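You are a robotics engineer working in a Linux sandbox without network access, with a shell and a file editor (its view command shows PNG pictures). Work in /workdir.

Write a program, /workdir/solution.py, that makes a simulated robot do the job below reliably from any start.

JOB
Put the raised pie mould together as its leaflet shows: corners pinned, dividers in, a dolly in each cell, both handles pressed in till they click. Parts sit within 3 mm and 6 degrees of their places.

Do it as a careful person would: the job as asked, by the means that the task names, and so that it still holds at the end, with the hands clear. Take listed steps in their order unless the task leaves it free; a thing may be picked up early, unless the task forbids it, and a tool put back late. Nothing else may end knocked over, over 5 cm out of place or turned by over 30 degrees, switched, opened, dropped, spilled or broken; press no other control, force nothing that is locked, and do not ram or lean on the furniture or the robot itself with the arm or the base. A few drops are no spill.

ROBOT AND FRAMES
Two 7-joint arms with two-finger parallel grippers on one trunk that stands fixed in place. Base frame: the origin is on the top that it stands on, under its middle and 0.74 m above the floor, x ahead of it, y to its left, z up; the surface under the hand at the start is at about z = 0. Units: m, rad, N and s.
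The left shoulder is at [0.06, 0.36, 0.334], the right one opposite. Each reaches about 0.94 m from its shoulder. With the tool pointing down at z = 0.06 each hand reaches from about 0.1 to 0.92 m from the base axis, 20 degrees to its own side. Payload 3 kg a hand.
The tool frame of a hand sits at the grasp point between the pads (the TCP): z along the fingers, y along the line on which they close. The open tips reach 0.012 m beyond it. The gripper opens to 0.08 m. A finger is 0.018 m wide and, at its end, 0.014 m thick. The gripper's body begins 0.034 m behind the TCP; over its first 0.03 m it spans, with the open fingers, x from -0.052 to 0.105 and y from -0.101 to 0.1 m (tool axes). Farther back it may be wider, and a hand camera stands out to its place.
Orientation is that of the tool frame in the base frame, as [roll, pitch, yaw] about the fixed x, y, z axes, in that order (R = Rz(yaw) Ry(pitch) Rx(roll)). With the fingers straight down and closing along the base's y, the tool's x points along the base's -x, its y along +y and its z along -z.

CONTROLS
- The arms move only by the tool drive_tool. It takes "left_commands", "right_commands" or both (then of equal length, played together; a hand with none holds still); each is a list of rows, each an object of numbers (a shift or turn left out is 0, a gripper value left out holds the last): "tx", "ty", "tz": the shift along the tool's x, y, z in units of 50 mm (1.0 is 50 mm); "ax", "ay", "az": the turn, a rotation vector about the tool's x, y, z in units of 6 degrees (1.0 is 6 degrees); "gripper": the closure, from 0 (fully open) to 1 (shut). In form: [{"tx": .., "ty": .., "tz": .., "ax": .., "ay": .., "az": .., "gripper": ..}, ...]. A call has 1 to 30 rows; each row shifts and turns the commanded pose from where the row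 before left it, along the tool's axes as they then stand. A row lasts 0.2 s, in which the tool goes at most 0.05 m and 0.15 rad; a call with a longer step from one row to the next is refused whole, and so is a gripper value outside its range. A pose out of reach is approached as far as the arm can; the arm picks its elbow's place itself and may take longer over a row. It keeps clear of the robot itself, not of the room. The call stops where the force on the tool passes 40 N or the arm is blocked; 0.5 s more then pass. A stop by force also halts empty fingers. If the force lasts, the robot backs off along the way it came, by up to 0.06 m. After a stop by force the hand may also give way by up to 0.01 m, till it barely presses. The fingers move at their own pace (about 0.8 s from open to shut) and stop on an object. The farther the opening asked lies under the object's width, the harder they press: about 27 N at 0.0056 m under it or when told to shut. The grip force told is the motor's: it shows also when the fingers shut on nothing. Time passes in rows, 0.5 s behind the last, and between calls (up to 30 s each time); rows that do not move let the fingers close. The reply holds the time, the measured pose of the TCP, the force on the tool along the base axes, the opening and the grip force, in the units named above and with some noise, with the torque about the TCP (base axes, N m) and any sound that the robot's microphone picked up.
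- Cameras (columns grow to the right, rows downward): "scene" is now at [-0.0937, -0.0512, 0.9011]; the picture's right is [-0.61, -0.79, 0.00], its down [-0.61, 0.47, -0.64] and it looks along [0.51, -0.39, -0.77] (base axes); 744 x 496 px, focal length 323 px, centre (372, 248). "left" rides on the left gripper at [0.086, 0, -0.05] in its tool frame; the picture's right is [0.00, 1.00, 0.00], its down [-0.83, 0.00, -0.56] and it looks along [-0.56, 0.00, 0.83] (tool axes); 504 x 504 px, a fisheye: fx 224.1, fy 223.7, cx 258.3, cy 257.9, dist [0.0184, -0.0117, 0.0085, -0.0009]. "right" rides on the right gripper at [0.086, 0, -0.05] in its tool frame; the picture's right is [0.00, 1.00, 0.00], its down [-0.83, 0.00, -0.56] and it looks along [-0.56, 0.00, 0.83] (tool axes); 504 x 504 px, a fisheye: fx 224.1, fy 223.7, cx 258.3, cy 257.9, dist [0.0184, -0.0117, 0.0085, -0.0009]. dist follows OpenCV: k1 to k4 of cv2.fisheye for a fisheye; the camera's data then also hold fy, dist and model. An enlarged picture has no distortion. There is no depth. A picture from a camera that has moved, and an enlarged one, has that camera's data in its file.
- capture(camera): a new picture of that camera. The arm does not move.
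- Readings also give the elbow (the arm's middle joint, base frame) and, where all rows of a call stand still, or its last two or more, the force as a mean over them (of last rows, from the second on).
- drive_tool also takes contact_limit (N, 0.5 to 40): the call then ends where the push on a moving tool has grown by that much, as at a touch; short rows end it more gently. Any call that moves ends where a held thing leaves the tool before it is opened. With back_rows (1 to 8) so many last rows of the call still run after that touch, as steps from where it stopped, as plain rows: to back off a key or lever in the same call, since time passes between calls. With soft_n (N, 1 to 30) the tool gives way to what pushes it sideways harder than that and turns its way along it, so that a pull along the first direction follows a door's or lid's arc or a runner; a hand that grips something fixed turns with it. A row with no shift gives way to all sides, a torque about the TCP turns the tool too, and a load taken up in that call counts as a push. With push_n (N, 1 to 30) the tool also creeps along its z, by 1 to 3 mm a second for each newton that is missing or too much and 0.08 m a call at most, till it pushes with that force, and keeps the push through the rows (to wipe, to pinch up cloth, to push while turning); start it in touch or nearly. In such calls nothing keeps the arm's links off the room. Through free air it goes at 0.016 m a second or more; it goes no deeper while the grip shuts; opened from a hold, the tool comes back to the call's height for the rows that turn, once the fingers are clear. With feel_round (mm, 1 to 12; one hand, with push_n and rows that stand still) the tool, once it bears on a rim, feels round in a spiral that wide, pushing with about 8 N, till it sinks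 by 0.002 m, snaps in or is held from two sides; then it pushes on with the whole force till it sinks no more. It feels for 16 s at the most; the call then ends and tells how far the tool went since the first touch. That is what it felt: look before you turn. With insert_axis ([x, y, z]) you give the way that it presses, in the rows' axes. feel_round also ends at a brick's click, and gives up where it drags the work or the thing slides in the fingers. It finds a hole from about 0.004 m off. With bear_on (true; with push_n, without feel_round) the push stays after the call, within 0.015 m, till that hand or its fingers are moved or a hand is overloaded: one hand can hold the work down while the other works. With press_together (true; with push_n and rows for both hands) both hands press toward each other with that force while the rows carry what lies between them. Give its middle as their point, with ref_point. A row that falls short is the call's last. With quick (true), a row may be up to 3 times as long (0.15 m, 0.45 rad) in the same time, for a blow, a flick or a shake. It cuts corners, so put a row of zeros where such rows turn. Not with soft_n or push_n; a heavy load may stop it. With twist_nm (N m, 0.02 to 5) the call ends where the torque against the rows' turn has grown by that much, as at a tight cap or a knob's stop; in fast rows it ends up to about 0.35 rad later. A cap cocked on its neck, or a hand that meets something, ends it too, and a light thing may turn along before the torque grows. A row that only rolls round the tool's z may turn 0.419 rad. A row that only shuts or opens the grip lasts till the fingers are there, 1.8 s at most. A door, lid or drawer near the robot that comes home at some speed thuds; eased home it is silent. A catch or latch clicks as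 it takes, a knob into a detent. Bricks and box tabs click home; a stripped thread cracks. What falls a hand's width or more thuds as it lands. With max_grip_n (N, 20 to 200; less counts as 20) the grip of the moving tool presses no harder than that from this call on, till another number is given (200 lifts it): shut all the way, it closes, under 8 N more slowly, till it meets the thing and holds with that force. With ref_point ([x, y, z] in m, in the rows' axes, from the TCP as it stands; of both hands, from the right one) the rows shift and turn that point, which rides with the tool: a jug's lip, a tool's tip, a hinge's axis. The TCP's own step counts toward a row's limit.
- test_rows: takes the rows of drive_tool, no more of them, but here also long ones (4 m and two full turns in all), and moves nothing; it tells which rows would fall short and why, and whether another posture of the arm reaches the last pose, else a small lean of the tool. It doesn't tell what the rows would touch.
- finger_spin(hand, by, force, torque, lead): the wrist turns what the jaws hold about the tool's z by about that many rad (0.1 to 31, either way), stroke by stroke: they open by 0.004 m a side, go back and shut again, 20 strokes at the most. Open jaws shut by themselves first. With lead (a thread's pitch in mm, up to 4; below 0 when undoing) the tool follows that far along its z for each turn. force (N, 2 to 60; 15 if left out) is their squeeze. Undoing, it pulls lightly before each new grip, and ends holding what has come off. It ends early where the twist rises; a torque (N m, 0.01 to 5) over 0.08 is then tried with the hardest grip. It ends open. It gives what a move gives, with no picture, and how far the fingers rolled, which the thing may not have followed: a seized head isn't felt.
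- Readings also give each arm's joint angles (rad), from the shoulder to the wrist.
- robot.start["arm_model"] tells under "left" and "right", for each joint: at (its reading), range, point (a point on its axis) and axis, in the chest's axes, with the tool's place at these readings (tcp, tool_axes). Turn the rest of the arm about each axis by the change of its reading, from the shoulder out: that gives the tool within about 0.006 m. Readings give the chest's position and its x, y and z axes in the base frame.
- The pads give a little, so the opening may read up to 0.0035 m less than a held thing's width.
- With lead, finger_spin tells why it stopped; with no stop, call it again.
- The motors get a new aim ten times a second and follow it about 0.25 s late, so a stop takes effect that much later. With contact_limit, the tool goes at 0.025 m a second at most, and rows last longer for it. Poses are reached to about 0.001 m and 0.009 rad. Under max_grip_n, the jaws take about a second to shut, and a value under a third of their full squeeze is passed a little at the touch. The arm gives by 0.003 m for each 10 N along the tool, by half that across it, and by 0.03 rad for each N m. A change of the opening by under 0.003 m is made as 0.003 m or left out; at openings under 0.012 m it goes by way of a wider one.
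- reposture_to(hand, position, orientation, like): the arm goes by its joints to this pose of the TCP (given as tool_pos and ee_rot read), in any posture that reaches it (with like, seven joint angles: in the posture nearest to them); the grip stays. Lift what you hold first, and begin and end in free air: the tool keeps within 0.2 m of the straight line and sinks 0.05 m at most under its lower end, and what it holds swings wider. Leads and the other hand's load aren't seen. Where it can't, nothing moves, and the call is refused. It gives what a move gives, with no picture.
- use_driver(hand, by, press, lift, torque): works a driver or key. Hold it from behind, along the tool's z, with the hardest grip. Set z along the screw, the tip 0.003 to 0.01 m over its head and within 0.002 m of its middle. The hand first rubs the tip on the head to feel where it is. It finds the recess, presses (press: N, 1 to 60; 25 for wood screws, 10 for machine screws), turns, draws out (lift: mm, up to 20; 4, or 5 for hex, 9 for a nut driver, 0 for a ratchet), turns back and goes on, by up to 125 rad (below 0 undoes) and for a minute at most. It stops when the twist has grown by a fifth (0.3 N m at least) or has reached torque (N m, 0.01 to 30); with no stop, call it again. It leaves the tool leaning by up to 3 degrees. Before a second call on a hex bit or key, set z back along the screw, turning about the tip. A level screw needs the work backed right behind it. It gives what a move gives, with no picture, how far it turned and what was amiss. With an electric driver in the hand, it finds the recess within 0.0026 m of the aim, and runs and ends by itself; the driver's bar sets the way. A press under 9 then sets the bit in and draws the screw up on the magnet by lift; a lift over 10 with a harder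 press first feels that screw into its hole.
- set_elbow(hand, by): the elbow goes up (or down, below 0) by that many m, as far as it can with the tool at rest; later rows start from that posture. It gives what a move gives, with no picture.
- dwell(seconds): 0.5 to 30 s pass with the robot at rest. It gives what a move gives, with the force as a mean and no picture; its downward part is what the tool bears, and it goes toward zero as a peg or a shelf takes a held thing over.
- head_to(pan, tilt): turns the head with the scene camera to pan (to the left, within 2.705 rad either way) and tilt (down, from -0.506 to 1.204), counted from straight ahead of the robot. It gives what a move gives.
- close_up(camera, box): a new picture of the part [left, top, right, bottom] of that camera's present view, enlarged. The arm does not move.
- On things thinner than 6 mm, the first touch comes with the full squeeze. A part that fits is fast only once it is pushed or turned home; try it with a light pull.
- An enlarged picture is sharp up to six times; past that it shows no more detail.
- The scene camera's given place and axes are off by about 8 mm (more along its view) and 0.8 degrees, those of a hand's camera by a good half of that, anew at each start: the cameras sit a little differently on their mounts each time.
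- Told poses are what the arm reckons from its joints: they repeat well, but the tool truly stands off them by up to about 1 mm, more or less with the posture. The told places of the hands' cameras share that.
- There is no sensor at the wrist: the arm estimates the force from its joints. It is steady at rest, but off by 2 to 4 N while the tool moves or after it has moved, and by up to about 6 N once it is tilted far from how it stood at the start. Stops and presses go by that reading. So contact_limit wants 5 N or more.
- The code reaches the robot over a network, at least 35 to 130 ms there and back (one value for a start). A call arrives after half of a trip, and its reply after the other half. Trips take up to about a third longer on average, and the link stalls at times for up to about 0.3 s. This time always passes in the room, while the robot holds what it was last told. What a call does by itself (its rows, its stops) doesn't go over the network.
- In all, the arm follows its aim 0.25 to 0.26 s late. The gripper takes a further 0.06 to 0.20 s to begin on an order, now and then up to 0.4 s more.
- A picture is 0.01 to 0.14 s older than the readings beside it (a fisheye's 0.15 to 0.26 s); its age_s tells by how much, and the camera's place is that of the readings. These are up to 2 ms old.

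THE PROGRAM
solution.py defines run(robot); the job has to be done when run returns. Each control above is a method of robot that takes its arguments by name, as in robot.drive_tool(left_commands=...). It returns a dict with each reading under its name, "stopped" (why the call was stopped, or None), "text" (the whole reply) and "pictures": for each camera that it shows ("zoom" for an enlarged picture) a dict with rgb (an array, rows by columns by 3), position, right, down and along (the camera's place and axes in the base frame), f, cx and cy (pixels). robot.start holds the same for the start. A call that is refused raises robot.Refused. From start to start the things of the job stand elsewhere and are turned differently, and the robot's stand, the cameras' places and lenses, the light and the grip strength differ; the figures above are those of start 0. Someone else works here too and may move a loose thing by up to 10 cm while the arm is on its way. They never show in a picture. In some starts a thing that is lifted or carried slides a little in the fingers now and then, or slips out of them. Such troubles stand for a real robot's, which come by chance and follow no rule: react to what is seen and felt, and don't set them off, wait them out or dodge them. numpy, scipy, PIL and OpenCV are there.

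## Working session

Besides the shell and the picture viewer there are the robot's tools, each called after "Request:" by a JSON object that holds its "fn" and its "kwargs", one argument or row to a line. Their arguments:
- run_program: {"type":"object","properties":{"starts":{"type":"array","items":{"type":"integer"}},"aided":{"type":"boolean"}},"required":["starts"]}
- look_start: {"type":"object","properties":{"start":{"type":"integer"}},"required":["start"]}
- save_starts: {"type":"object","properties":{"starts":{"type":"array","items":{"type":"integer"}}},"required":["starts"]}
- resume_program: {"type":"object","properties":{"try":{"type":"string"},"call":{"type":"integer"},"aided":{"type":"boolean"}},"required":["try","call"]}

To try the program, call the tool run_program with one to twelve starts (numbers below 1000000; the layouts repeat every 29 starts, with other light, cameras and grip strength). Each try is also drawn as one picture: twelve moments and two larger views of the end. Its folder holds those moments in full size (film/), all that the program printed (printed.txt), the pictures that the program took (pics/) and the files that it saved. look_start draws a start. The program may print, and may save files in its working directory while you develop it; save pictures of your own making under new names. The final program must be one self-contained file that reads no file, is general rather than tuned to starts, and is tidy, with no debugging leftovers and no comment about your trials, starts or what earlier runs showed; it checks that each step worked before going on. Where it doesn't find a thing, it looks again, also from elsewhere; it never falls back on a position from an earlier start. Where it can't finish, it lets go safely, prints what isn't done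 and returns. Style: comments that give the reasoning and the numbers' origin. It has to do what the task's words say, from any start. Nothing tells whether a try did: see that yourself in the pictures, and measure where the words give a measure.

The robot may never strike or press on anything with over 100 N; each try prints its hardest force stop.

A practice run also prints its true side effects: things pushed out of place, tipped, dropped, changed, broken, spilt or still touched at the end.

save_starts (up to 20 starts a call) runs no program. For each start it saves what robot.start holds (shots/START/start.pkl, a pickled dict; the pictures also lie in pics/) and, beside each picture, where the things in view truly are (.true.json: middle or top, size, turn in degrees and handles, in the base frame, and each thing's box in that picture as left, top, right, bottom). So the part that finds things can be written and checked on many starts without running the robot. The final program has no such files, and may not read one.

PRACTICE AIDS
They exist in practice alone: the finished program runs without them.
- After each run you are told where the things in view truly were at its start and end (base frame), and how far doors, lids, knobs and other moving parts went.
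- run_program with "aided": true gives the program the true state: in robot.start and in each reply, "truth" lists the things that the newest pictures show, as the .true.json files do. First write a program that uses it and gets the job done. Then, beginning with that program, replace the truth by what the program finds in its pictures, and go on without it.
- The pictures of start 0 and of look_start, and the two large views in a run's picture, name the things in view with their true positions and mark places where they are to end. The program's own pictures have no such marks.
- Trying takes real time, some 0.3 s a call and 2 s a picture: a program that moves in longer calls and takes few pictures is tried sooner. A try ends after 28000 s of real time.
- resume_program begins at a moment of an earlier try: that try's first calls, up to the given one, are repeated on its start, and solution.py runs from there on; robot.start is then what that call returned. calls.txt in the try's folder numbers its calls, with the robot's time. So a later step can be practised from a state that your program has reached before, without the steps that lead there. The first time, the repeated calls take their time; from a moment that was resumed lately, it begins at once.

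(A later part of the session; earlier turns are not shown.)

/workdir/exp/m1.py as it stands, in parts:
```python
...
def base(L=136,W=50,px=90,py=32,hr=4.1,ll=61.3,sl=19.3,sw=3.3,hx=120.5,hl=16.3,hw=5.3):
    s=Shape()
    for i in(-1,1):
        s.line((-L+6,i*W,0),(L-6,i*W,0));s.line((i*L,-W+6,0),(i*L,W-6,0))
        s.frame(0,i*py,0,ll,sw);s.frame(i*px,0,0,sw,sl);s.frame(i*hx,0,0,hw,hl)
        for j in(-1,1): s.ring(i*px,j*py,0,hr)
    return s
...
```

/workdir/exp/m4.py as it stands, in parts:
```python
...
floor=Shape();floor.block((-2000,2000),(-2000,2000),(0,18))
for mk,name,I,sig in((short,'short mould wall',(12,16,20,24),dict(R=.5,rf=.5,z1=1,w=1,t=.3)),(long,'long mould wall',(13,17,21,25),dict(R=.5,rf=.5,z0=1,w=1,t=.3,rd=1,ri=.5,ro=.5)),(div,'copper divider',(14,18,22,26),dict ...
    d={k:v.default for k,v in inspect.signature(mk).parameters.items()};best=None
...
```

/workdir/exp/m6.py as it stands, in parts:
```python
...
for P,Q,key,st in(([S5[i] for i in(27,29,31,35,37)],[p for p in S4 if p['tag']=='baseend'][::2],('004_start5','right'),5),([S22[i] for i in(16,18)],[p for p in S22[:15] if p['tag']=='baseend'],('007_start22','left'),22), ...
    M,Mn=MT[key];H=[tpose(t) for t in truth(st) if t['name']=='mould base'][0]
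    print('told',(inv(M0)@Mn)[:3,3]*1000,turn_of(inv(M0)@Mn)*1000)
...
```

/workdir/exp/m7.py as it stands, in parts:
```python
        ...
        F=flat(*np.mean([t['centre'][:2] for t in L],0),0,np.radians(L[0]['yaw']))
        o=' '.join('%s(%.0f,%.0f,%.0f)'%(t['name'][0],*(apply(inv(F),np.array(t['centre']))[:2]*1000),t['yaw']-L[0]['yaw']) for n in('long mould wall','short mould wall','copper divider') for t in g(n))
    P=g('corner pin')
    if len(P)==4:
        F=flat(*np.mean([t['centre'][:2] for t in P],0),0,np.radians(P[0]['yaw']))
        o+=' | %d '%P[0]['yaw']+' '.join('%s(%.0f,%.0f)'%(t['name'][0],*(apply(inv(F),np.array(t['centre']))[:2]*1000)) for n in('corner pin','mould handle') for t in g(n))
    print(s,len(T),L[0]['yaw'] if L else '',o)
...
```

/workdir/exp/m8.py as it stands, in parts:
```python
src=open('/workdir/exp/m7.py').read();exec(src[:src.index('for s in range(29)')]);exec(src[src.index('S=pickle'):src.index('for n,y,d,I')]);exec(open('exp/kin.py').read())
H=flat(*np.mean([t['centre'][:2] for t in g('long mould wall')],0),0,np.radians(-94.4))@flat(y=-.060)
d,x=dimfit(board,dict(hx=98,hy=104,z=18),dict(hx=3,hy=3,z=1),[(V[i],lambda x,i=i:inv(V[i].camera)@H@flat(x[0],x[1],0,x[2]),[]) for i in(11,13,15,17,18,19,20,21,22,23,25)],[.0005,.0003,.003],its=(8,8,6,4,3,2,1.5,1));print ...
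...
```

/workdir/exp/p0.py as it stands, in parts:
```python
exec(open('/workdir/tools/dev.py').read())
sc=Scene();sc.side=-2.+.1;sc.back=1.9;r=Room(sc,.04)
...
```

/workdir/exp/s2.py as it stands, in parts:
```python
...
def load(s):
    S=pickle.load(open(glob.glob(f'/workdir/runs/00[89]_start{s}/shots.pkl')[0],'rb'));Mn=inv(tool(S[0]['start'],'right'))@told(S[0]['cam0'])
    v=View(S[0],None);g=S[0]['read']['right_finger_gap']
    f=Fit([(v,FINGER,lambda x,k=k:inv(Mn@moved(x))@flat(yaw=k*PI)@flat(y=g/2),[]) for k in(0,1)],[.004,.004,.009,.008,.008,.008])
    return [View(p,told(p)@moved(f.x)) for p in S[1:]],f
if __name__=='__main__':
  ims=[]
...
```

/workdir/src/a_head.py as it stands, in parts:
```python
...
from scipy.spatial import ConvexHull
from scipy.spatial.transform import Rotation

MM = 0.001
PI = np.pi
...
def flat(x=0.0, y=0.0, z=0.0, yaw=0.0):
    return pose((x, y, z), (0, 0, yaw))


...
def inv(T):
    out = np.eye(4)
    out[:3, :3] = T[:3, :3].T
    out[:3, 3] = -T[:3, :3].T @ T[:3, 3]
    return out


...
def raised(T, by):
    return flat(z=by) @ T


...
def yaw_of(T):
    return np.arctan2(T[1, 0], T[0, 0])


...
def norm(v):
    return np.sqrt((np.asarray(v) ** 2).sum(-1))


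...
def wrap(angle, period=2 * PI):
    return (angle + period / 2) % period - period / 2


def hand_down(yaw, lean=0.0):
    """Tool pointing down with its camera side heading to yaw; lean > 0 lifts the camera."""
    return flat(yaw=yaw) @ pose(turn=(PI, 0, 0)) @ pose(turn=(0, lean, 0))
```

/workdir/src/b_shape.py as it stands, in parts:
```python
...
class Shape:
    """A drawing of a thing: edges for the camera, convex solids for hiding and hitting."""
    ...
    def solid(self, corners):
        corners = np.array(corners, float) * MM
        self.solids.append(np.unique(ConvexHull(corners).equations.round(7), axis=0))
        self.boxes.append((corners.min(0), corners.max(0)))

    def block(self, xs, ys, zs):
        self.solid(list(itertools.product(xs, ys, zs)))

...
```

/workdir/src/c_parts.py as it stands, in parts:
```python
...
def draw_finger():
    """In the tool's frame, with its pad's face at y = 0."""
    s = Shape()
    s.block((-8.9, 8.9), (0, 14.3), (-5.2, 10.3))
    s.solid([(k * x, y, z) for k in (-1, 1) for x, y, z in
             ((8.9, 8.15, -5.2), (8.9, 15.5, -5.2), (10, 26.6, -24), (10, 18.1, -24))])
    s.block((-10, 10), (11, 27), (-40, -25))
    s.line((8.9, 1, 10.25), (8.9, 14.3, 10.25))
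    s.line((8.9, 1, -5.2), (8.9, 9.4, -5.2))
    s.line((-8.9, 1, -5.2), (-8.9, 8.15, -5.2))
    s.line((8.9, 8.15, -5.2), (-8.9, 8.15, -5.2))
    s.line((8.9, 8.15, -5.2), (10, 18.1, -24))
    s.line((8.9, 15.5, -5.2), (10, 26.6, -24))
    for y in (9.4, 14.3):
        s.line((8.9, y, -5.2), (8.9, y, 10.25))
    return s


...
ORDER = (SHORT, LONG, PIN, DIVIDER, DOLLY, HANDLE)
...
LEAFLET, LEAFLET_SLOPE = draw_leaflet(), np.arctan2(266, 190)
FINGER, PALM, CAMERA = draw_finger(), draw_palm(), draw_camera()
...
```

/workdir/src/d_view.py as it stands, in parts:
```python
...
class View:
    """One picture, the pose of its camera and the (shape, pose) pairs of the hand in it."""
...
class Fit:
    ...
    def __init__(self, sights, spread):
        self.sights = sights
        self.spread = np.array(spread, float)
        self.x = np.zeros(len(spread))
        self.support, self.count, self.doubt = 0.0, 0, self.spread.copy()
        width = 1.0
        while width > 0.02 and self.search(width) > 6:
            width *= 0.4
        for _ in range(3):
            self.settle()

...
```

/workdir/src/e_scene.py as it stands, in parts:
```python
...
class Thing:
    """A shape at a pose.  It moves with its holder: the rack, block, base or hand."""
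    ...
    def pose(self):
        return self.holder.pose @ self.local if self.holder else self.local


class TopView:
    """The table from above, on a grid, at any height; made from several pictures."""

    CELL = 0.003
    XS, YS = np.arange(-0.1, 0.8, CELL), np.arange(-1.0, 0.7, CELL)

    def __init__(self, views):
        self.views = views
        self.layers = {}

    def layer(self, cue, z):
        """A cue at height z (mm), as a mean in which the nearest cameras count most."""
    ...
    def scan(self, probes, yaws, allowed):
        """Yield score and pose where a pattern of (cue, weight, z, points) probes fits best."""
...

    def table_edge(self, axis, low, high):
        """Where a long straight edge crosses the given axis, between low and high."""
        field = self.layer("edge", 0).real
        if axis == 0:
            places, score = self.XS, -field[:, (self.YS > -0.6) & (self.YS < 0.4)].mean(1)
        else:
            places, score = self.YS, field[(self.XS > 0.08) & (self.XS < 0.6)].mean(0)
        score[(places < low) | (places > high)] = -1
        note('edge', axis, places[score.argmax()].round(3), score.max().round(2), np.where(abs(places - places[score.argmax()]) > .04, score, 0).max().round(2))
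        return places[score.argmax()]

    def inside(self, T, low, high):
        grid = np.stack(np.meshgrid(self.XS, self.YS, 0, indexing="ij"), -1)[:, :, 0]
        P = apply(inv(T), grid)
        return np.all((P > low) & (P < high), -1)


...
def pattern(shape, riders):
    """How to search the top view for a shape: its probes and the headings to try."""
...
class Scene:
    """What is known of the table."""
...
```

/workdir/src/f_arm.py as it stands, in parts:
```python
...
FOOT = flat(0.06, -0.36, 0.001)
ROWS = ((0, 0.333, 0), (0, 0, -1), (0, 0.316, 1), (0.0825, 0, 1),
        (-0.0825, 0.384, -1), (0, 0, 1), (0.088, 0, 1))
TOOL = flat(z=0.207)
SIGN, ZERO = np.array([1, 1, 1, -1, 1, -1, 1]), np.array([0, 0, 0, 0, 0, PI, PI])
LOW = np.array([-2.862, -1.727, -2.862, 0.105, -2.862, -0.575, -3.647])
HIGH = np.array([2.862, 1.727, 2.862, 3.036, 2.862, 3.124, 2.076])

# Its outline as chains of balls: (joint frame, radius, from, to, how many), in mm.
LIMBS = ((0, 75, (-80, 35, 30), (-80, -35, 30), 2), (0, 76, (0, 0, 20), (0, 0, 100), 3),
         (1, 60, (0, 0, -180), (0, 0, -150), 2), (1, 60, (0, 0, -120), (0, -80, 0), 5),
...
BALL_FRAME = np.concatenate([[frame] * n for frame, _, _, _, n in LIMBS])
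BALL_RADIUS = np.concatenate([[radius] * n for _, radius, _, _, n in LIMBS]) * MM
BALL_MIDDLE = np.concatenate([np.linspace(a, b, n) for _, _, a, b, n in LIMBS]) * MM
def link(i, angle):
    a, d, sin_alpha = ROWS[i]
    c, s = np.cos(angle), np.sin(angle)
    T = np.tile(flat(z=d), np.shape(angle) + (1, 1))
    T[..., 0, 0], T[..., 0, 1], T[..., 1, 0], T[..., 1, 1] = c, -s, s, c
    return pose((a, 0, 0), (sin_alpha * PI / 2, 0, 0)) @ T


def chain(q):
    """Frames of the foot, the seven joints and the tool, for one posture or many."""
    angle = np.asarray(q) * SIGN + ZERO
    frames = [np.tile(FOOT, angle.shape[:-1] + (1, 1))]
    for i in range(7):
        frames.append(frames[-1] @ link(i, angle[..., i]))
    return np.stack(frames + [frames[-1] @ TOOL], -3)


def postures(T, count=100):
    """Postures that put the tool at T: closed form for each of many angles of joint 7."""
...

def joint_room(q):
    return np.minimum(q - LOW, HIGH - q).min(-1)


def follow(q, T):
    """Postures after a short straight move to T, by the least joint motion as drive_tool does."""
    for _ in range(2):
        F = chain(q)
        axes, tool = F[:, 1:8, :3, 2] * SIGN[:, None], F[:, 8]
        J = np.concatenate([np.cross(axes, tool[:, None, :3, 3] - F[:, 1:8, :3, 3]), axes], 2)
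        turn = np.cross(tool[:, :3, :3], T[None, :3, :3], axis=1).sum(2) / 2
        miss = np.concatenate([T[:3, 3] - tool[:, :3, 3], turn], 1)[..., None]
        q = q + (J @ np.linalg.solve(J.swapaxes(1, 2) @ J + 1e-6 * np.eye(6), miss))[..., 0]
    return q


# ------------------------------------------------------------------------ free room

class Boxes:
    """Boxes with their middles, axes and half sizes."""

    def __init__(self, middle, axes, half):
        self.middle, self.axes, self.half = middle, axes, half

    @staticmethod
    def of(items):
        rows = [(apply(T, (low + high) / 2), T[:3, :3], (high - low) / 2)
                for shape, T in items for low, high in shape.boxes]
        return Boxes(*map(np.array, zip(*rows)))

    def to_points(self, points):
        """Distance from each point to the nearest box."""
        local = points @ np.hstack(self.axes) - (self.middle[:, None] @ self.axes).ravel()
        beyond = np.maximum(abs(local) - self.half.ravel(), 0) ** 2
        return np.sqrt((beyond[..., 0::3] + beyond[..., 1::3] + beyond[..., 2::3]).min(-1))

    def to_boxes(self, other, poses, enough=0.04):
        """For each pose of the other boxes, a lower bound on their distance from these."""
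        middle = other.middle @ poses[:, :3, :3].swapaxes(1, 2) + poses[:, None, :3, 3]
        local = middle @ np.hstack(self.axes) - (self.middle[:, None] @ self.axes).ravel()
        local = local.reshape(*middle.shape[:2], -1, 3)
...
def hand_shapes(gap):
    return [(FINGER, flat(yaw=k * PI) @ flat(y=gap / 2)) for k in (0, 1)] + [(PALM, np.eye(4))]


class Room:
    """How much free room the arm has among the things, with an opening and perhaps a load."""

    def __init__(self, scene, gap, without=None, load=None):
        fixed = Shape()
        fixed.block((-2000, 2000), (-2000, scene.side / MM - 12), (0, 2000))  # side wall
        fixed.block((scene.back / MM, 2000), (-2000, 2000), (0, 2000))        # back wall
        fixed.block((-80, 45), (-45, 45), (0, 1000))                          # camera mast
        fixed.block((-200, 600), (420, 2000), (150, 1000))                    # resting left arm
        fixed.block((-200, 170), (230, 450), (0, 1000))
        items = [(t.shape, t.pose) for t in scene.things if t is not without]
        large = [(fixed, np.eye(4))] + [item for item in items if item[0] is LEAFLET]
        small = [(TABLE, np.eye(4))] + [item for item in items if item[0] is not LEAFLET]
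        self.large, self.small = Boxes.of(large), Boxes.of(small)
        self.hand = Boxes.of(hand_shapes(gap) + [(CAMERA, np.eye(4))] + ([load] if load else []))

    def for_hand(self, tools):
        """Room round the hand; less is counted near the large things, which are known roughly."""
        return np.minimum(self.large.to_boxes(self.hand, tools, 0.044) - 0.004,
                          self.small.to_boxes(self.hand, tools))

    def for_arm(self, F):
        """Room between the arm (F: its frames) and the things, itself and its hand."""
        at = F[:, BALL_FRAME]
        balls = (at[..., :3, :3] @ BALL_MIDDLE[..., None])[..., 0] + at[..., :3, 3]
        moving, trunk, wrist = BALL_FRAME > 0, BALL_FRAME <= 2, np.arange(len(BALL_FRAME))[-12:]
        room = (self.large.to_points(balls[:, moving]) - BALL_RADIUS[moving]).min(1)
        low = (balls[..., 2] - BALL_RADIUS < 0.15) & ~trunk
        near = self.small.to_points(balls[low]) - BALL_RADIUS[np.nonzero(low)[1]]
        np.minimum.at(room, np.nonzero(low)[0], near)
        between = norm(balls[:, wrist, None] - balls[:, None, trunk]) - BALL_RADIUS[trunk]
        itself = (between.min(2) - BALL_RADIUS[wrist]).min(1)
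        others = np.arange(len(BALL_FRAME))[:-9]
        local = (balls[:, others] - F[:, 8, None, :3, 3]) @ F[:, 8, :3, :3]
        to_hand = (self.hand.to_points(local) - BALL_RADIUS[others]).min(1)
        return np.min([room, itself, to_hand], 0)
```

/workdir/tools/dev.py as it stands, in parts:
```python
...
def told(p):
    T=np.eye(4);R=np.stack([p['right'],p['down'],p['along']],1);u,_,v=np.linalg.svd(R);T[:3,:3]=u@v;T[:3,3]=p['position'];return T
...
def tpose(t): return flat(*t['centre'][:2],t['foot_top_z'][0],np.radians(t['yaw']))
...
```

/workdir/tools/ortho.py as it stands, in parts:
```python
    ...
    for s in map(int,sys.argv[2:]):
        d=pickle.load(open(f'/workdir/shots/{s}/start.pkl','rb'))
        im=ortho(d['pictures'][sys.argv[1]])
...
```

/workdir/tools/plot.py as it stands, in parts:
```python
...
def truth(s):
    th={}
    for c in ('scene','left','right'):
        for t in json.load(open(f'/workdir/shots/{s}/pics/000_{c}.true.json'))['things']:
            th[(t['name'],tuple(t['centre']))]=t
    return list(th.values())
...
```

```bash
cd /workdir && python3 - <<'E'
s=open('src/f_arm.py').read()
s=s.replace('''    for _ in range(2):
        F = chain(q)''','''    for _ in range(3):
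        F = chain(q)''')
open('src/f_arm.py','w').write(s)
s=open('src/e_scene.py').read()
a=s.index("    def table_edge");b=s.index("    def inside")
s=s[:a]+'''    def table_side(self):
        """y of the table's right edge: the one long line along x beyond the arm's foot."""
        score = self.layer("edge", 0).real[(self.XS > 0.08) & (self.XS < 0.6)].mean(0)
        score[self.YS > FOOT[1, 3] - 0.15] = 0
        note('side', self.YS[score.argmax()].round(3), score.max().round(2))
        return self.YS[score.argmax()] if score.max() > 0.25 else None

'''+s[b:]
open('src/e_scene.py','w').write(s)
E
cat > src/g_plan.py <<'E'

# -------------------------------------------------------------------------- planning

ARM_ROOM = 0.014   # the balls stand for the arm to within about 6 mm
HAND_ROOM = 0.002  # straight above a measured part the hand keeps its line to 1 mm
LIFT = 0.12        # takes any part over the tallest thing, a dolly in its cell (103 mm)

# Leans of the hand, best first.  A slight one shows the camera a part's lower end, a strong
# one reaches nearer to the arm's foot or keeps the hand off a wall.
LEANS = (0.2, 0.0, 0.4, -0.2, 0.6, -0.35, 0.8)


def strain(room, q):
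    """How unwelcome postures are: near a joint's end or near anything; inf if too near."""
    free, joints = room.for_arm(chain(q)), joint_room(q)
    cost = (np.maximum(0.06 - free, 0) / 0.03) ** 2 + (np.maximum(0.3 - joints, 0) / 0.2) ** 2
    return np.where((free > ARM_ROOM) & (joints > 0.04), cost, np.inf)


def descents(room, T, least):
    """Postures, at least `least` above T, from which the tool goes straight down to it."""
    found = [np.zeros((0, 8))]
    free = room.for_hand(np.array([raised(T, z) for z in np.linspace(0, LIFT, 16)])).min()
    q = postures(T) if free > HAND_ROOM else []
    cost = np.zeros(len(q))
    for z in np.linspace(0, LIFT, 5):
        if not len(q):
            break
        before, q = q, follow(q, raised(T, z))
        swing = abs(q - before).max(1)  # large near a singular posture
        cost = np.maximum(cost, strain(room, q) + (swing / 0.4) ** 4)
        q, cost = q[cost < 9], cost[cost < 9]
        if z >= least:
            found.append(np.c_[q, cost + 10 * (LIFT - z) + (0.003 / free) ** 2])
    found = np.vstack(found)
    return found[:, :7], found[:, 7]


class Plan:
    """grip: the tool on the part.  place: the part on the base.  Postures above both."""

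    def __init__(self, cost, grip, place, over_part, over_place):
        self.cost, self.grip, self.place = cost, grip, place
        self.over_part, self.over_place = over_part, over_place


def plan_transfer(scene, part, target, place, now):
    """The best grip and postures to take a part to a place on the target, or None."""
    kind, best = part.kind, None
    taking = Room(scene, kind.width + 0.012, without=part)
    putting = Room(scene, kind.width + 0.008, without=part)
    headings = np.arange(16) * PI / 8 if kind.across is None else kind.across + np.array([-PI, 0])
    headings = headings - (kind.across or 0)
    turns = np.linspace(0, 2 * PI, kind.turns or 16, endpoint=False)
    behind_fingers = Boxes.of([(PALM, np.eye(4)), (CAMERA, np.eye(4))])
    for rank, lean in enumerate(LEANS):
        extra = 0.25 * rank
        if best and best.cost < extra + 0.6:
            break
        ways_in = {}
        for heading in headings:
            grip = flat(z=kind.grip_z) @ hand_down(heading, lean)
            if Boxes.of([(kind.shape, np.eye(4))]).to_boxes(behind_fingers, grip[None])[0] < 0.004:
                continue
            take, take_cost = descents(taking, part.pose @ grip, 0.05)
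            for turn in turns if len(take) else ():
                key = round((heading + turn) * 8 / PI) % 16
                if key not in ways_in:
                    ways_in[key] = descents(putting, target.pose @ place @ flat(yaw=turn) @ grip,
                                            kind.entry + 0.01)
                put, put_cost = ways_in[key]
                if not len(put):
                    continue
                travel = abs(take - now).max(1)[:, None] + 2 * abs(take[:, None] - put).max(2)
                cost = take_cost[:, None] + 1.5 * put_cost + 0.15 * travel + extra
                i, j = np.unravel_index(cost.argmin(), cost.shape)
                if not best or cost[i, j] < best.cost:
                    best = Plan(cost[i, j], grip, place @ flat(yaw=turn), take[i], put[j])
    return best

E
cat > exp/p1.py <<'E'
exec(open('/workdir/tools/dev.py').read())
import os
note=lambda *a:None
def rooms():
    out={}
    for s in range(29):
        d=pickle.load(open(f'/workdir/shots/{s}/start.pkl','rb'));V=[View(p,told(p)) for p in d['pictures'].values()];best=[]
        for vs in[V]+[[v] for v in V]:
            top=TopView(vs);al=top.inside(flat(.52,-.35),-np.array([.04,.4,1]),np.array([.04,.4,1]))
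            best+=list(itertools.islice(top.scan(*pattern(LEAFLET,[]),al),1))
        top=TopView(V);sco=top.layer("edge", 0).real[(top.XS > 0.08) & (top.XS < 0.6)].mean(0)
        ymin=min(t['centre'][1] for t in truth(s));c=[y for y in(-.58,-.68,-.78,-.88) if y<ymin-.03];side=max(c,key=lambda y:sco[abs(top.YS-y)<.015].max())
        out[s]=(max(best,key=lambda b:b[0])[1],side);print(s,out[s][0][:2,3],'%.0f'%np.degrees(yaw_of(out[s][0])),side,c[0],end='; ')
    pickle.dump(out,open('/workdir/exp/rooms.pkl','wb'))
if not os.path.exists('/workdir/exp/rooms.pkl'): rooms()
NAMES={'short mould wall':SHORT,'long mould wall':LONG,'corner pin':PIN,'copper divider':DIVIDER,'pie dolly':DOLLY,'mould handle':HANDLE}
def true_scene(s):
    sc=Scene();L,sc.side=pickle.load(open('/workdir/exp/rooms.pkl','rb'))[s];sc.back=.72
    sc.things=[Thing('leaflet',LEAFLET,L),Thing('leaflet',LEAFLET,flat(.525,.587,0,-PI/2))]
    for t in truth(s):
        if t['name']=='mould base': sc.base=Thing('base',BASE,tpose(t));sc.things.append(sc.base)
        else: k=NAMES[t['name']];sc.things.append(Thing(k.name,k.shape,tpose(t)@flat(yaw=PI/2*(k is HANDLE)),None,k))
    return sc
if __name__=='__main__':
  for s in map(int,sys.argv[1:]):
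    sc=true_scene(s);q=np.array([0,-.3,0,2.4,0,1.4,0]);o='';t=time.time()
    for k in ORDER:
        o+=' |'
        for part,place in zip([t for t in sc.things if t.kind is k],k.places):
            p=plan_transfer(sc,part,sc.base,place,q)
            if p: q=p.over_place;o+=' %.1f%s%s/%d'%(p.cost,'F'*int(abs(p.over_part[4])>1.9),'f'*int(abs(q[4])>1.9),round(10*np.arcsin(p.grip[2,0])))
            else: o+=' XXX'
            part.put(sc.base.pose@place,sc.base)
    print(s,o,'%.0fs'%(time.time()-t),flush=True)
E
export OMP_NUM_THREADS=1 OPENBLAS_NUM_THREADS=1; python3 exp/p1.py; echo; (python3 exp/p1.py $(seq 0 14) > /tmp/a.txt & python3 exp/p1.py $(seq 15 28) > /tmp/b.txt; wait); cat /tmp/a.txt /tmp/b.txt
```

```text
0 [ 0.521 -0.55 ] -90 -0.88 -0.88; 1 [ 0.509 -0.229] -93 -0.68 -0.68; 2 [ 0.494 -0.43 ] -90 -0.78 -0.78; 3 [ 0.533 -0.181] -91 -0.58 -0.58; 4 [ 0.518 -0.262] -89 -0.58 -0.58; 5 [ 0.515 -0.313] -85 -0.58 -0.58; 6 [ 0.515 -0.088] -93 -0.58 -0.58; 7 [ 0.515 -0.334] -90 -0.78 -0.68; 8 [ 0.515 -0.31 ] -88 -0.78 -0.78; 9 [ 0.512 -0.316] -90 -0.68 -0.68; 10 [ 0.527 -0.337] -89 -0.68 -0.68; 11 [ 0.521 -0.268] -92 -0.68 -0.68; 12 [ 0.494 -0.514] -87 -0.88 -0.88; 13 [ 0.482 -0.442] -92 -0.88 -0.88; 14 [ 0.53  -0.148] -89 -0.58 -0.58; 15 [ 0.515 -0.052] -93 -0.58 -0.58; 16 [ 0.482 -0.43 ] -76 -0.88 -0.88; 17 [ 0.527 -0.454] -90 -0.88 -0.88; 18 [ 0.518 -0.367] -90 -0.78 -0.78; 19 [ 0.491 -0.358] -85 -0.78 -0.78; 20 [ 0.53  -0.283] -91 -0.68 -0.68; 21 [ 0.533 -0.433] -90 -0.78 -0.78; 22 [ 0.512 -0.175] -90 -0.58 -0.58; 23 [ 0.524 -0.193] -90 -0.58 -0.58; 24 [ 0.554 -0.154] -88 -0.58 -0.58; 25 [ 0.509 -0.55 ] -95 -0.88 -0.88; 26 [ 0.485 -0.271] -95 -0.58 -0.58; 27 [ 0.527 -0.52 ] -90 -0.88 -0.88; 28 [ 0.53  -0.445] -89 -0.78 -0.78; 
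0  | 2.1/4 3.3F/2 | 2.2/4 1.1/2 | 2.6/0 2.6/0 5.3/-2 6.0/2 | 2.3F/2 XXX | 1.5/4 0.9/2 8.1/8 | XXX XXX 6s
1  | 2.0f/4 1.7/4 | 1.9/2 3.5/4 | 5.6/0 4.4/0 4.5/0 6.0f/2 | 1.8/2 1.9/4 | 7.5/6 XXX 2.6/4 | XXX XXX 7s
2  | 1.2/2 1.6/4 | 1.4/2 3.4f/2 | 3.5/0 5.6/2 XXX 6.3/0 | 1.6/2 3.4/4 | XXX 4.3/6 2.3/4 | XXX XXX 5s
3  | 1.5/4 0.4/2 | 0.8/2 XXX | 4.5/2 8.4f/-2 2.7/0 4.5/0 | 1.2/4 0.8/2 | 2.6/6 4.5/-2 XXX | XXX XXX 5s
4  | 1.8f/4 0.9/0 | XXX 1.9/4 | 3.9/0 5.1/2 5.6/-2 3.8/0 | 2.7/2 6.0Ff/8 | 3.6/8 2.1/4 3.1/-2 | XXX XXX 6s
5  | 1.7/4 0.4/2 | 0.8/2 2.7f/2 | 5.2/2 9.0f/-2 2.9/0 5.3/0 | 1.3/2 1.0/2 | 2.1/6 9.8/8 2.7/8 | XXX XXX 5s
15  | 1.9/4 0.5/2 | 0.7/2 XXX | 4.9/2 9.3f/-2 3.0/0 4.5/0 | 1.4/2 1.1/2 | XXX 10.6/8 3.9/0 | XXX XXX 6s
16  | 1.5/4 5.7F/2 | XXX XXX | 2.4/0 2.9/0 5.1/0 5.7/2 | 3.0f/6 XXX | 1.9/6 0.6/2 XXX | XXX XXX 7s
17  | 4.2/6 4.2/6 | 2.1/4 4.7f/0 | XXX XXX 3.6/0 4.5/0 | 2.2/6 7.1/8 | 2.0/6 XXX 1.5/2 | XXX XXX 8s
18  | 2.1/6 XXX | 1.6/2 2.1f/4 | 5.8/2 XXX 4.8/0 5.0/0 | 1.6/4 2.2/6 | 7.2f/6 2.8/4 1.9/0 | XXX XXX 6sTraceback (most recent call last):
  File "/workdir/exp/p1.py", line 26, in <module>
    sc=true_scene(s);q=np.array([0,-.3,0,2.4,0,1.4,0]);o='';t=time.time()
  File "/workdir/exp/p1.py", line 22, in true_scene
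    else: k=NAMES[t['name']];sc.things.append(Thing(k.name,k.shape,tpose(t)@flat(yaw=PI/2*(k is HANDLE)),None,k))
            ~~~~~^^^^^^^^^^^
KeyError: 'pin block'
Traceback (most recent call last):
  File "/workdir/exp/p1.py", line 26, in <module>
    sc=true_scene(s);q=np.array([0,-.3,0,2.4,0,1.4,0]);o='';t=time.time()
  File "/workdir/exp/p1.py", line 22, in true_scene
    else: k=NAMES[t['name']];sc.things.append(Thing(k.name,k.shape,tpose(t)@flat(yaw=PI/2*(k is HANDLE)),None,k))
            ~~~~~^^^^^^^^^^^
KeyError: 'pie mould leaflet'
```

```bash
cd /workdir && python3 - <<'E'
s=open('src/f_arm.py').read()
a=s.index("def chain(q)");b=s.index("# ------------------------------------------------------------------------ free room")
s=s[:a]+'''def joint_room(q):
    return np.minimum(q - LOW, HIGH - q).min(-1)


class Linkage:
    """Kinematics of one arm; the left one is the mirror image of the right."""

    def __init__(self, name):
        self.name = name
        self.side = np.array([1, 1 if name == "right" else -1, 1])
        self.mirror = np.outer([*self.side, 1], [*self.side, 1])

    def chain(self, q):
        """Frames of the foot, the seven joints and the tool, for one posture or many."""
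        angle = np.asarray(q) * SIGN + ZERO
        frames = [np.tile(FOOT, angle.shape[:-1] + (1, 1))]
        for i in range(7):
            frames.append(frames[-1] @ link(i, angle[..., i]))
        return np.stack(frames + [frames[-1] @ TOOL], -3) * self.mirror

    def balls(self, frames):
        at = frames[..., BALL_FRAME, :, :]
        return (at[..., :3, :3] @ (BALL_MIDDLE * self.side)[..., None])[..., 0] + at[..., :3, 3]

    def postures(self, T, count=130):
        """Postures that put the tool at T: closed form for each of many angles of joint 7."""
        T = T * self.mirror
        t7 = np.tile(np.linspace(LOW[6], HIGH[6], count) + PI, 4)
        wrist_over, shoulder = np.repeat([0, 0, 1, 1], count), np.repeat([1, -1, 1, -1], count)
        R6 = T[:3, :3] @ link(6, t7)[:, :3, :3].swapaxes(1, 2)
        wrist = (T @ inv(TOOL))[:3, 3] - ROWS[6][0] * R6[:, :, 0]
        v = np.einsum("nij,ni->nj", R6, raised(FOOT, ROWS[0][1])[:3, 3] - wrist)
        upper, crank, fore = ROWS[2][1], ROWS[3][0], ROWS[4][1]
        l1, l2 = np.hypot(upper, crank), np.hypot(fore, crank)
        with np.errstate(invalid="ignore"):  # out of reach gives NaN, which fails the last test
            t4 = np.arccos((l1 ** 2 + l2 ** 2 - norm(v) ** 2) / (2 * l1 * l2))
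            t4 -= PI + np.arctan2(crank, upper) + np.arctan2(crank, fore)
            a = crank - crank * np.cos(t4) - upper * np.sin(t4)
            b = crank * np.sin(t4) - upper * np.cos(t4) - fore
            t5 = np.arcsin(v[:, 2] / a)
            t5 = np.where(wrist_over, PI - t5, t5)
            t6 = np.arctan2(b, a * np.cos(t5)) - np.arctan2(v[:, 1], v[:, 0])
            R3 = R6 @ (link(3, t4) @ link(4, t5) @ link(5, t6))[:, :3, :3].swapaxes(1, 2)
            t2 = shoulder * np.arccos(np.clip(R3[:, 2, 2], -1, 1))
            t1 = np.arctan2(shoulder * R3[:, 1, 2], shoulder * R3[:, 0, 2])
            t3 = np.arctan2(shoulder * R3[:, 2, 1], -shoulder * R3[:, 2, 0])
            q = (np.stack([t1, t2, t3, t4, t5, t6, t7], 1) - ZERO) * SIGN
            q = wrap(q - (LOW + HIGH) / 2) + (LOW + HIGH) / 2
            return q[joint_room(q) > JOINT_ROOM]

    def follow(self, q, T):
        """Postures after a short straight move to T by least joint motion, as drive_tool goes."""
        for _ in range(3):
            F = self.chain(q) * self.mirror
            axes, tool, goal = F[:, 1:8, :3, 2] * SIGN[:, None], F[:, 8], T * self.mirror
            J = np.concatenate([np.cross(axes, tool[:, None, :3, 3] - F[:, 1:8, :3, 3]), axes], 2)
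            turn = np.cross(tool[:, :3, :3], goal[None, :3, :3], axis=1).sum(2) / 2
            miss = np.concatenate([goal[:3, 3] - tool[:, :3, 3], turn], 1)[..., None]
            q = q + (J @ np.linalg.solve(J.swapaxes(1, 2) @ J + 1e-6 * np.eye(6), miss))[..., 0]
        return q


'''+s[b:]
s=s.replace("\n# Its outline as","JOINT_ROOM = 0.03\nREST = np.array([0, -0.5, 0, 1.85, 0, 1.8, 0])  # hand 0.6 m up, above the other arm's work\n\n# Its outline as")
a=s.index("class Room")
s=s[:a]+'''class Room:
    """How much free room an arm has among the things, with an opening and perhaps a load."""

    def __init__(self, scene, arm, gap, without=None, load=None):
        self.arm = arm
        fixed = Shape()
        fixed.block((-2000, 2000), (-2000, scene.side / MM - 15), (0, 2000))  # side wall
        fixed.block((scene.back / MM, 2000), (-2000, 2000), (0, 2000))        # back wall
        fixed.block((-80, 45), (-45, 45), (0, 130))                           # camera mast
        fixed.block((-80, 20), (-25, 25), (0, 1000))
        resting = arm.chain(REST) * np.outer([1, -1, 1, 1], [1, -1, 1, 1])
        self.other = arm.balls(arm.chain(REST)) * [1, -1, 1]
        items = [(t.shape, t.pose) for t in scene.things if t is not without]
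        self.large = Boxes.of([(fixed, np.eye(4)), (CAMERA, resting[8])]
                              + [(shape, resting[8] @ T) for shape, T in hand_shapes(0.05)]
                              + [item for item in items if item[0] is LEAFLET])
        self.small = Boxes.of([(TABLE, np.eye(4))]
                              + [item for item in items if item[0] is not LEAFLET])
        self.hand = Boxes.of(hand_shapes(gap) + [(CAMERA, np.eye(4))] + ([load] if load else []))

    def for_hand(self, tools):
        """Room round the hand; less is counted near the large things, which are known roughly."""
        return np.minimum(self.large.to_boxes(self.hand, tools, 0.044) - 0.004,
                          self.small.to_boxes(self.hand, tools))

    def for_arm(self, frames):
        """Room between the arm and the things, the other arm, itself and its own hand."""
        balls, r = self.arm.balls(frames), BALL_RADIUS
        trunk, moving = BALL_FRAME <= 2, BALL_FRAME > 0
        wrist, before_wrist = slice(-12, None), slice(0, -9)
        room = (self.large.to_points(balls[:, moving]) - r[moving]).min(1)
        n, k = np.nonzero((balls[..., 2] - r < 0.15) & ~trunk)
        np.minimum.at(room, n, self.small.to_points(balls[n, k]) - r[k])
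        itself = norm(balls[:, wrist, None] - balls[:, None, trunk]) - r[trunk] - r[wrist, None]
        other = cdist(balls[:, ~trunk].reshape(-1, 3), self.other) - r
        other = other.min(1).reshape(len(balls), -1) - r[~trunk]
        both = np.concatenate([balls[:, before_wrist], self.other + 0 * balls], 1)
        hand = self.hand.to_points((both - frames[:, 8, None, :3, 3]) @ frames[:, 8, :3, :3])
        hand = hand - np.r_[r[before_wrist], r]
        return np.min([room, itself.min((1, 2)), other.min(1), hand.min(1)], 0)

'''
open('src/f_arm.py','w').write(s)
s=open('src/a_head.py').read()
s=s.replace("from scipy.spatial.transform","from scipy.spatial.distance import cdist\nfrom scipy.spatial.transform")
open('src/a_head.py','w').write(s)
s=open('src/g_plan.py').read()
s=s.replace("chain(q)","room.arm.chain(q)").replace("q = postures(T)","q = room.arm.postures(T)").replace("q, follow(","q, room.arm.follow(").replace("joints > 0.04","joints > JOINT_ROOM")
s=s.replace("def plan_transfer(scene, part, target, place, now)","def plan_transfer(scene, arm, part, target, place)").replace("Room(scene, kind","Room(scene, arm, kind").replace("take - now","take - arm.q")
s=s.replace("    headings = headings - (kind.across or 0)\n","")
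open('src/g_plan.py','w').write(s)
s=open('exp/p1.py').read()
s=s.replace("        else: k=NAMES","        elif t['name'] in NAMES: k=NAMES")
s=s[:s.index("if __name__")]+'''
R,L=Linkage('right'),Linkage('left');R.q=L.q=np.array([0,-.3,0,2.4,0,1.4,0])
if __name__=='__main__':
  for s in map(int,sys.argv[1:]):
    sc=true_scene(s);o='';t=time.time()
    def easiest(part,T,least,gap):
        k=part.kind;out=''
        for arm in(R,L):
            room=Room(sc,arm,k.width+gap,part);b=9
            for lean in LEANS:
                for h in(np.arange(16)*PI/8 if k.across is None else k.across+np.array([-PI,0])):
                    grip=flat(z=k.grip_z)@hand_down(h,lean)
                    if Boxes.of([(k.shape,np.eye(4))]).to_boxes(Boxes.of([(PALM,np.eye(4)),(CAMERA,np.eye(4))]),grip[None])[0]<.004: continue
                    b=descents(room,T@grip,least)[1].clip(0,8).min(initial=b)
                    if b<1: break
                if b<1: break
            out+='X' if b==9 else '%d'%b
        return out
    for k in ORDER:
        P=[t for t in sc.things if t.kind is k];a='';b=''
        for part,place in zip(P,k.places):
            a+=' '+easiest(part,part.pose,.05,.012);b+=' '+easiest(part,sc.base.pose@place,k.entry+.01,.008)
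            part.put(sc.base.pose@place,sc.base)
        o+=' |'+a+' >'+b
    print('%2d'%s,o,'%.0fs'%(time.time()-t),flush=True)
'''
open('exp/p1.py','w').write(s)
E
export OMP_NUM_THREADS=1 OPENBLAS_NUM_THREADS=1; (python3 exp/p1.py $(seq 0 14) > /tmp/a.txt & python3 exp/p1.py $(seq 15 28) > /tmp/b.txt; wait); cat /tmp/a.txt /tmp/b.txt; python3 - <<'E'
import sys;sys.path.insert(0,'/workdir/tools')
from plot import truth
for s in range(29):
    for t in truth(s):
        if not any(w in t['name'] for w in('wall','corner','divider','dolly','handle','mould base')): print(s,t['name'],t['centre'],t['size'],t['yaw'])
E
```

```text
 0  | 00 10 > 0X 00 | 00 00 > 0X 0X | 0X 0X 0X 0X > 1X 1X 12 32 | 00 21 > 0X 0X | 0X 0X 1X > 00 0X 00 | XX 0X > 0X 00 6s
 1  | 00 00 > 0X 00 | 00 00 > 00 10 | 0X 0X 0X 0X > 3X 22 21 31 | 00 00 > 00 00 | 1X 00 01 > 00 00 00 | XX 0X > XX 00 6s
 2  | 00 00 > 0X 0X | 00 00 > 0X 1X | 0X 0X 0X 0X > 1X 2X 1X 2X | 00 00 > 0X 0X | XX 00 00 > 0X 0X 0X | XX XX > 0X 0X 6s
 3  | 00 00 > 00 00 | 00 XX > 00 10 | 00 0X 0X 0X > 21 31 11 11 | 00 00 > 00 00 | 00 00 13 > 00 10 00 | XX XX > 0X 00 7s
 4  | 00 00 > 00 00 | 00 00 > XX 00 | 00 00 00 0X > 11 21 11 11 | 02 10 > 00 00 | 00 00 0X > 00 00 00 | XX 0X > 0X 00 6s
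 5  | 00 00 > 00 00 | 00 00 > 00 10 | 00 0X 02 0X > 21 31 11 11 | 00 00 > 00 00 | 00 10 00 > 00 10 00 | XX XX > 0X 00 7s
 6  | 00 00 > 00 00 | 00 00 > 00 XX | 00 0X 00 0X > 11 11 11 XX | 00 00 > 00 00 | 00 00 > 00 00 | XX XX > 00 0X 5s
 7  | 00 00 > 00 0X | 00 11 > 22 00 | 0X 0X 0X 0X > 52 31 3X 1X | 00 00 > 0X 0X | 2X 00 0X > 00 X0 0X | XX 0X > 00 0X 6s
 8  | 00 10 > 01 2X | 00 00 > 1X 0X | 0X 0X 0X 0X > 2X 1X XX XX | 00 31 > 00 11 | 00 0X 0X > 0X 0X XX | 1X 2X > XX XX 5s
 9  | 00 00 > XX 00 | 00 XX > 1X 20 | 0X 0X XX 0X > XX XX 2X 21 | 00 00 > XX 10 | 0X XX 0X > 00 X0 00 | XX XX > XX XX 6s
10  | 00 00 > 00 00 | 00 00 > 00 10 | 0X 0X 0X 0X > 21 41 11 21 | 00 00 > 00 00 | 00 00 0X > 00 10 00 | XX 0X > 0X 00 7s
11  | 00 00 > 00 00 | 00 00 > 00 10 | 0X 0X 0X 0X > 11 11 71 X2 | 00 00 > 00 00 | 0X 00 03 > 00 00 30 | XX XX > XX XX 6s
12  | 00 10 > 0X 0X | 00 00 > 0X 0X | 0X 0X 0X 0X > 3X 4X 1X 1X | 00 10 > 0X 0X | 00 0X 0X > 0X 0X 0X | XX XX > 4X XX 5s
13  | 00 10 > XX 1X | 00 00 > 1X 0X | 0X 0X 0X 0X > 3X 2X 6X XX | 00 10 > 01 00 | 0X 0X 0X > 0X 0X 1X | XX 0X > XX XX 4s
14  | 00 00 > 00 00 | 00 00 > 00 00 | 00 00 0X 0X > X3 X1 11 11 | 00 00 > 00 00 | 0X 00 00 > 00 20 00 | XX 0X > XX 00 6s
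15  | 00 00 > 00 00 | 00 XX > 00 00 | 00 0X 00 0X > 21 31 11 11 | 00 00 > 00 00 | 2X 00 00 > 00 10 00 | XX XX > 0X 00 7s
16  | 00 10 > 0X 10 | XX XX > 0X 0X | 0X 0X 0X 0X > 1X 1X 2X 32 | 00 20 > 0X 0X | 0X 0X 12 > 0X 0X 0X | XX 0X > 0X XX 6s
17  | 00 10 > 0X 00 | 00 00 > 0X 1X | 0X 0X 0X 0X > 7X XX 1X 2X | 00 20 > 01 00 | 0X 0X 0X > 0X XX 0X | XX XX > XX XX 5s
18  | 00 00 > 02 XX | 00 00 > 0X 0X | 0X 0X 0X 0X > 2X 4X 2X 2X | 00 00 > 01 0X | 1X 00 0X > 0X 0X 0X | XX XX > XX XX 4s
19  | 00 20 > 2X XX | 00 00 > 00 0X | 0X 0X 0X 0X > 2X 1X X3 XX | 00 10 > 00 20 | 1X 0X > 01 0X | XX 0X > XX XX 5s
20  | 00 00 > 00 10 | 00 00 > XX 21 | 0X 0X 0X 0X > X2 41 XX X2 | 00 00 > 10 10 | 00 0X 00 > 20 10 XX | XX XX > 00 1X 6s
21  | 00 00 > 00 3X | 00 00 > 10 10 | 0X 0X 0X 0X > 21 21 XX XX | 00 00 > 00 11 | 0X 0X 0X > 00 00 X0 | XX 0X > XX XX 6s
22  | 00 00 > 00 00 | 00 00 > 00 00 | 00 0X 0X 0X > 11 21 11 11 | 00 00 > 00 00 | 00 00 XX > 00 00 00 | XX XX > XX 00 6s
23  | 00 00 > XX 00 | 00 00 > 00 00 | 00 01 00 0X > 11 22 11 21 | 00 00 > 00 00 | 00 00 XX > 00 00 00 | XX XX > XX 00 5s
24  | 00 00 > 10 00 | 00 00 > 10 XX | 00 00 00 00 > 62 XX 31 81 | 01 XX > 10 00 | 00 21 XX > 10 XX 00 | XX XX > XX 00 7s
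25  | 00 20 > 0X 0X | 00 00 > 0X 0X | 0X 0X 0X XX > 2X XX 1X 1X | 00 10 > 0X 0X | 0X 00 0X > 0X 1X 0X | XX XX > 1X 2X 5s
26  | 00 00 > 00 00 | 00 00 > XX 00 | 00 00 00 1X > 22 21 11 11 | 00 00 > 00 00 | 10 00 XX > 00 00 00 | XX 2X > XX 00 6s
27  | 00 10 > 02 XX | 00 00 > 0X 0X | 0X 0X 0X 0X > 3X XX 1X 1X | 00 20 > 00 00 | 0X 0X 0X > 0X 0X 0X | XX 0X > XX XX 4s
28  | 00 00 > 0X 00 | 00 00 > XX 00 | 0X 0X 0X 0X > 2X 1X 11 21 | 00 00 > 0X 00 | 0X 00 > 00 XX | XX XX > XX 00 4s
6 pie mould leaflet [0.605, -0.102, 0.133] [0.42, 0.193, 0.265] -92.0
19 pin block [0.374, -0.614, 0.016] [0.13, 0.13, 0.032] -79.0
28 pie mould leaflet [0.625, -0.453, 0.133] [0.42, 0.193, 0.265] -89.0
```

```bash
cd /workdir && python3 - <<'E'
s=open('src/c_parts.py').read()
s=s.replace('''    s.solid([(k * x, y, z) for k in (-1, 1) for x, y, z in
             ((8.9, 8.15, -5.2), (8.9, 15.5, -5.2), (10, 26.6, -24), (10, 18.1, -24))])
''','''    slant = np.linspace((8.9, 8.15, 15.5, -5.2), (10, 18.1, 26.6, -24), 3)
    for ends in (slant[:2], slant[1:]):
        s.solid([(k * x, y, z) for k in (-1, 1) for x, *ys, z in ends for y in ys])
''')
open('src/c_parts.py','w').write(s)
E
cat > exp/p2.py <<'E'
src=open('/workdir/exp/p1.py').read();exec(src[:src.index("if __name__")])
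from collections import Counter
def why(sc,part,T,least,gap):
    k=part.kind;G=[]
    rooms=[Room(sc,arm,k.width+gap,part) for arm in(R,L)]
    for lean in LEANS:
        for h in(np.arange(16)*PI/8 if k.across is None else k.across+np.array([-PI,0])):
            grip=flat(z=k.grip_z)@hand_down(h,lean)
            if Boxes.of([(k.shape,np.eye(4))]).to_boxes(Boxes.of([(PALM,np.eye(4)),(CAMERA,np.eye(4))]),grip[None])[0]<.004: continue
            if any(len(descents(r,T@grip,least)[1]) for r in rooms): return
            G.append(T@grip)
    G=np.array(G);r=rooms[0];free=r.for_hand(G);C=Counter()
    w=Shape();w.block((-2000, 2000), (-2000, sc.side / MM - 11), (0, 2000))
    for n,sh,P in[(t.name,t.shape,t.pose) for t in sc.things if t is not part]+[('side',w,np.eye(4))]:
        c=(Boxes.of([(sh,P)]).to_boxes(r.hand,G)<(.006 if sh is LEAFLET else .002)).sum()
        if c: C[n]=max(C[n],int(c))
    Q=np.vstack([R.postures(g) for g in G[free>.002]]+[np.zeros((0,7))])
    return '%s r=%.2f toside=%.2f free %d/%d %s ik %d arm %.3f'%(T[:2,3].round(2),norm(T[:2,3]-[.06,-.36]),T[1,3]-sc.side,(free>.002).sum(),len(G),dict(C),len(Q),r.for_arm(R.chain(Q)).max() if len(Q) else 0)
for s in map(int,sys.argv[1:]):
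    sc=true_scene(s)
    for k in ORDER:
        for part,place in zip([t for t in sc.things if t.kind is k],k.places):
            for n,w in(('pick',why(sc,part,part.pose,.05,.010)),('put',why(sc,part,sc.base.pose@place,k.entry+.01,.006))):
                if w: print(s,k.name,n,w.replace("'",""),flush=True)
            part.put(sc.base.pose@place,sc.base)
E
export OMP_NUM_THREADS=1 OPENBLAS_NUM_THREADS=1; (python3 exp/p2.py $(seq 0 14) > /tmp/a.txt & python3 exp/p2.py $(seq 15 28) > /tmp/b.txt; wait); cat /tmp/a.txt /tmp/b.txt | wc -l;  cat /tmp/a.txt
```

```text
91
1 handle pick [ 0.37 -0.49] r=0.34 toside=0.19 free 0/14 {leaflet: 1, short wall: 2, long wall: 2, pin: 13} ik 0 arm 0.000
1 handle put [ 0.42 -0.4 ] r=0.36 toside=0.28 free 0/14 {leaflet: 14, long wall: 8, short wall: 6, divider: 6, pin: 10, dolly: 10} ik 0 arm 0.000
2 dolly pick [ 0.55 -0.69] r=0.59 toside=0.09 free 0/112 {leaflet: 108, side: 76} ik 0 arm 0.000
2 handle pick [ 0.33 -0.7 ] r=0.43 toside=0.08 free 0/14 {pin: 1, side: 14} ik 0 arm 0.000
3 long wall pick [0.48 0.05] r=0.59 toside=0.63 free 0/8 {leaflet: 8} ik 0 arm 0.000
3 handle pick [ 0.34 -0.5 ] r=0.31 toside=0.08 free 0/14 {side: 14} ik 0 arm 0.000
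4 long wall put [ 0.41 -0.2 ] r=0.38 toside=0.38 free 0/8 {leaflet: 8} ik 0 arm 0.000
4 handle pick [ 0.36 -0.38] r=0.30 toside=0.20 free 0/14 {long wall: 2, short wall: 2, pin: 10, dolly: 1} ik 0 arm 0.000
5 handle pick [ 0.32 -0.52] r=0.31 toside=0.06 free 0/14 {side: 14} ik 0 arm 0.000
6 long wall put [ 0.43 -0.2 ] r=0.40 toside=0.38 free 0/8 {leaflet: 8} ik 0 arm 0.000
6 pin put [ 0.45 -0.29] r=0.40 toside=0.29 free 0/112 {leaflet: 111, long wall: 80, short wall: 32, pin: 3} ik 0 arm 0.000
6 handle pick [ 0.38 -0.53] r=0.36 toside=0.05 free 0/14 {side: 14} ik 0 arm 0.000
8 pin put [ 0.19 -0.42] r=0.14 toside=0.36 free 24/112 {long wall: 80, short wall: 32} ik 524 arm 0.032
8 pin put [ 0.18 -0.49] r=0.18 toside=0.29 free 24/112 {long wall: 80, short wall: 32, pin: 3, dolly: 2} ik 1461 arm 0.043
8 dolly put [ 0.22 -0.46] r=0.18 toside=0.32 free 19/112 {divider: 70, pin: 15, dolly: 14} ik 656 arm 0.073
8 handle put [ 0.4  -0.47] r=0.35 toside=0.31 free 1/14 {leaflet: 3, long wall: 8, short wall: 6, divider: 6, pin: 10, dolly: 10} ik 72 arm -0.050
8 handle put [ 0.16 -0.45] r=0.13 toside=0.33 free 3/14 {long wall: 8, short wall: 6, divider: 6, pin: 10, dolly: 10} ik 18 arm -0.075
9 short wall put [ 0.18 -0.39] r=0.13 toside=0.29 free 14/14 {} ik 394 arm -0.045
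9 long wall pick [ 0.41 -0.09] r=0.44 toside=0.59 free 0/8 {leaflet: 8} ik 0 arm 0.000
9 pin put [ 0.18 -0.42] r=0.13 toside=0.26 free 24/112 {long wall: 80, short wall: 32, dolly: 2} ik 213 arm 0.023
9 pin put [ 0.19 -0.36] r=0.13 toside=0.32 free 24/112 {short wall: 32, long wall: 80, pin: 3} ik 112 arm 0.016
9 divider put [ 0.24 -0.4 ] r=0.19 toside=0.28 free 14/14 {} ik 814 arm 0.014
9 dolly pick [ 0.55 -0.6 ] r=0.54 toside=0.08 free 0/112 {leaflet: 99, side: 80} ik 0 arm 0.000
9 handle pick [ 0.38 -0.5 ] r=0.35 toside=0.18 free 2/14 {leaflet: 2, long wall: 2, divider: 1, pin: 10, dolly: 6} ik 148 arm -0.007
9 handle put [ 0.15 -0.39] r=0.10 toside=0.29 free 3/14 {long wall: 8, short wall: 6, divider: 6, pin: 10, dolly: 10} ik 11 arm -0.098
9 handle pick [ 0.38 -0.59] r=0.39 toside=0.09 free 0/14 {leaflet: 1, side: 14} ik 0 arm 0.000
9 handle put [ 0.39 -0.41] r=0.34 toside=0.27 free 0/14 {leaflet: 4, long wall: 8, short wall: 6, divider: 6, pin: 10, dolly: 10} ik 0 arm 0.000
11 handle put [ 0.41 -0.26] r=0.36 toside=0.42 free 0/14 {leaflet: 4, long wall: 8, short wall: 6, divider: 6, pin: 10, dolly: 10} ik 0 arm 0.000
11 handle pick [ 0.3  -0.61] r=0.35 toside=0.07 free 0/14 {side: 14} ik 0 arm 0.000
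11 handle put [ 0.17 -0.23] r=0.17 toside=0.45 free 3/14 {long wall: 8, short wall: 6, divider: 6, pin: 10, dolly: 10} ik 219 arm -0.024
12 handle pick [ 0.34 -0.79] r=0.52 toside=0.09 free 0/14 {side: 14} ik 0 arm 0.000
12 handle put [ 0.2  -0.78] r=0.45 toside=0.10 free 0/14 {long wall: 8, short wall: 6, divider: 6, pin: 10, dolly: 10, side: 5} ik 0 arm 0.000
13 short wall put [ 0.41 -0.48] r=0.37 toside=0.40 free 0/14 {leaflet: 14} ik 0 arm 0.000
13 pin put [ 0.22 -0.48] r=0.21 toside=0.40 free 24/112 {long wall: 80, short wall: 32, pin: 3} ik 1827 arm 0.082
13 handle put [ 0.44 -0.49] r=0.40 toside=0.39 free 0/14 {leaflet: 13, long wall: 8, short wall: 6, divider: 6, pin: 10, dolly: 10} ik 0 arm 0.000
13 handle put [ 0.2  -0.45] r=0.17 toside=0.43 free 3/14 {long wall: 8, short wall: 6, divider: 6, pin: 10, dolly: 10} ik 9 arm -0.043
14 handle put [ 0.12 -0.19] r=0.18 toside=0.39 free 3/14 {long wall: 8, short wall: 6, divider: 6, pin: 10, dolly: 10} ik 178 arm -0.013
```

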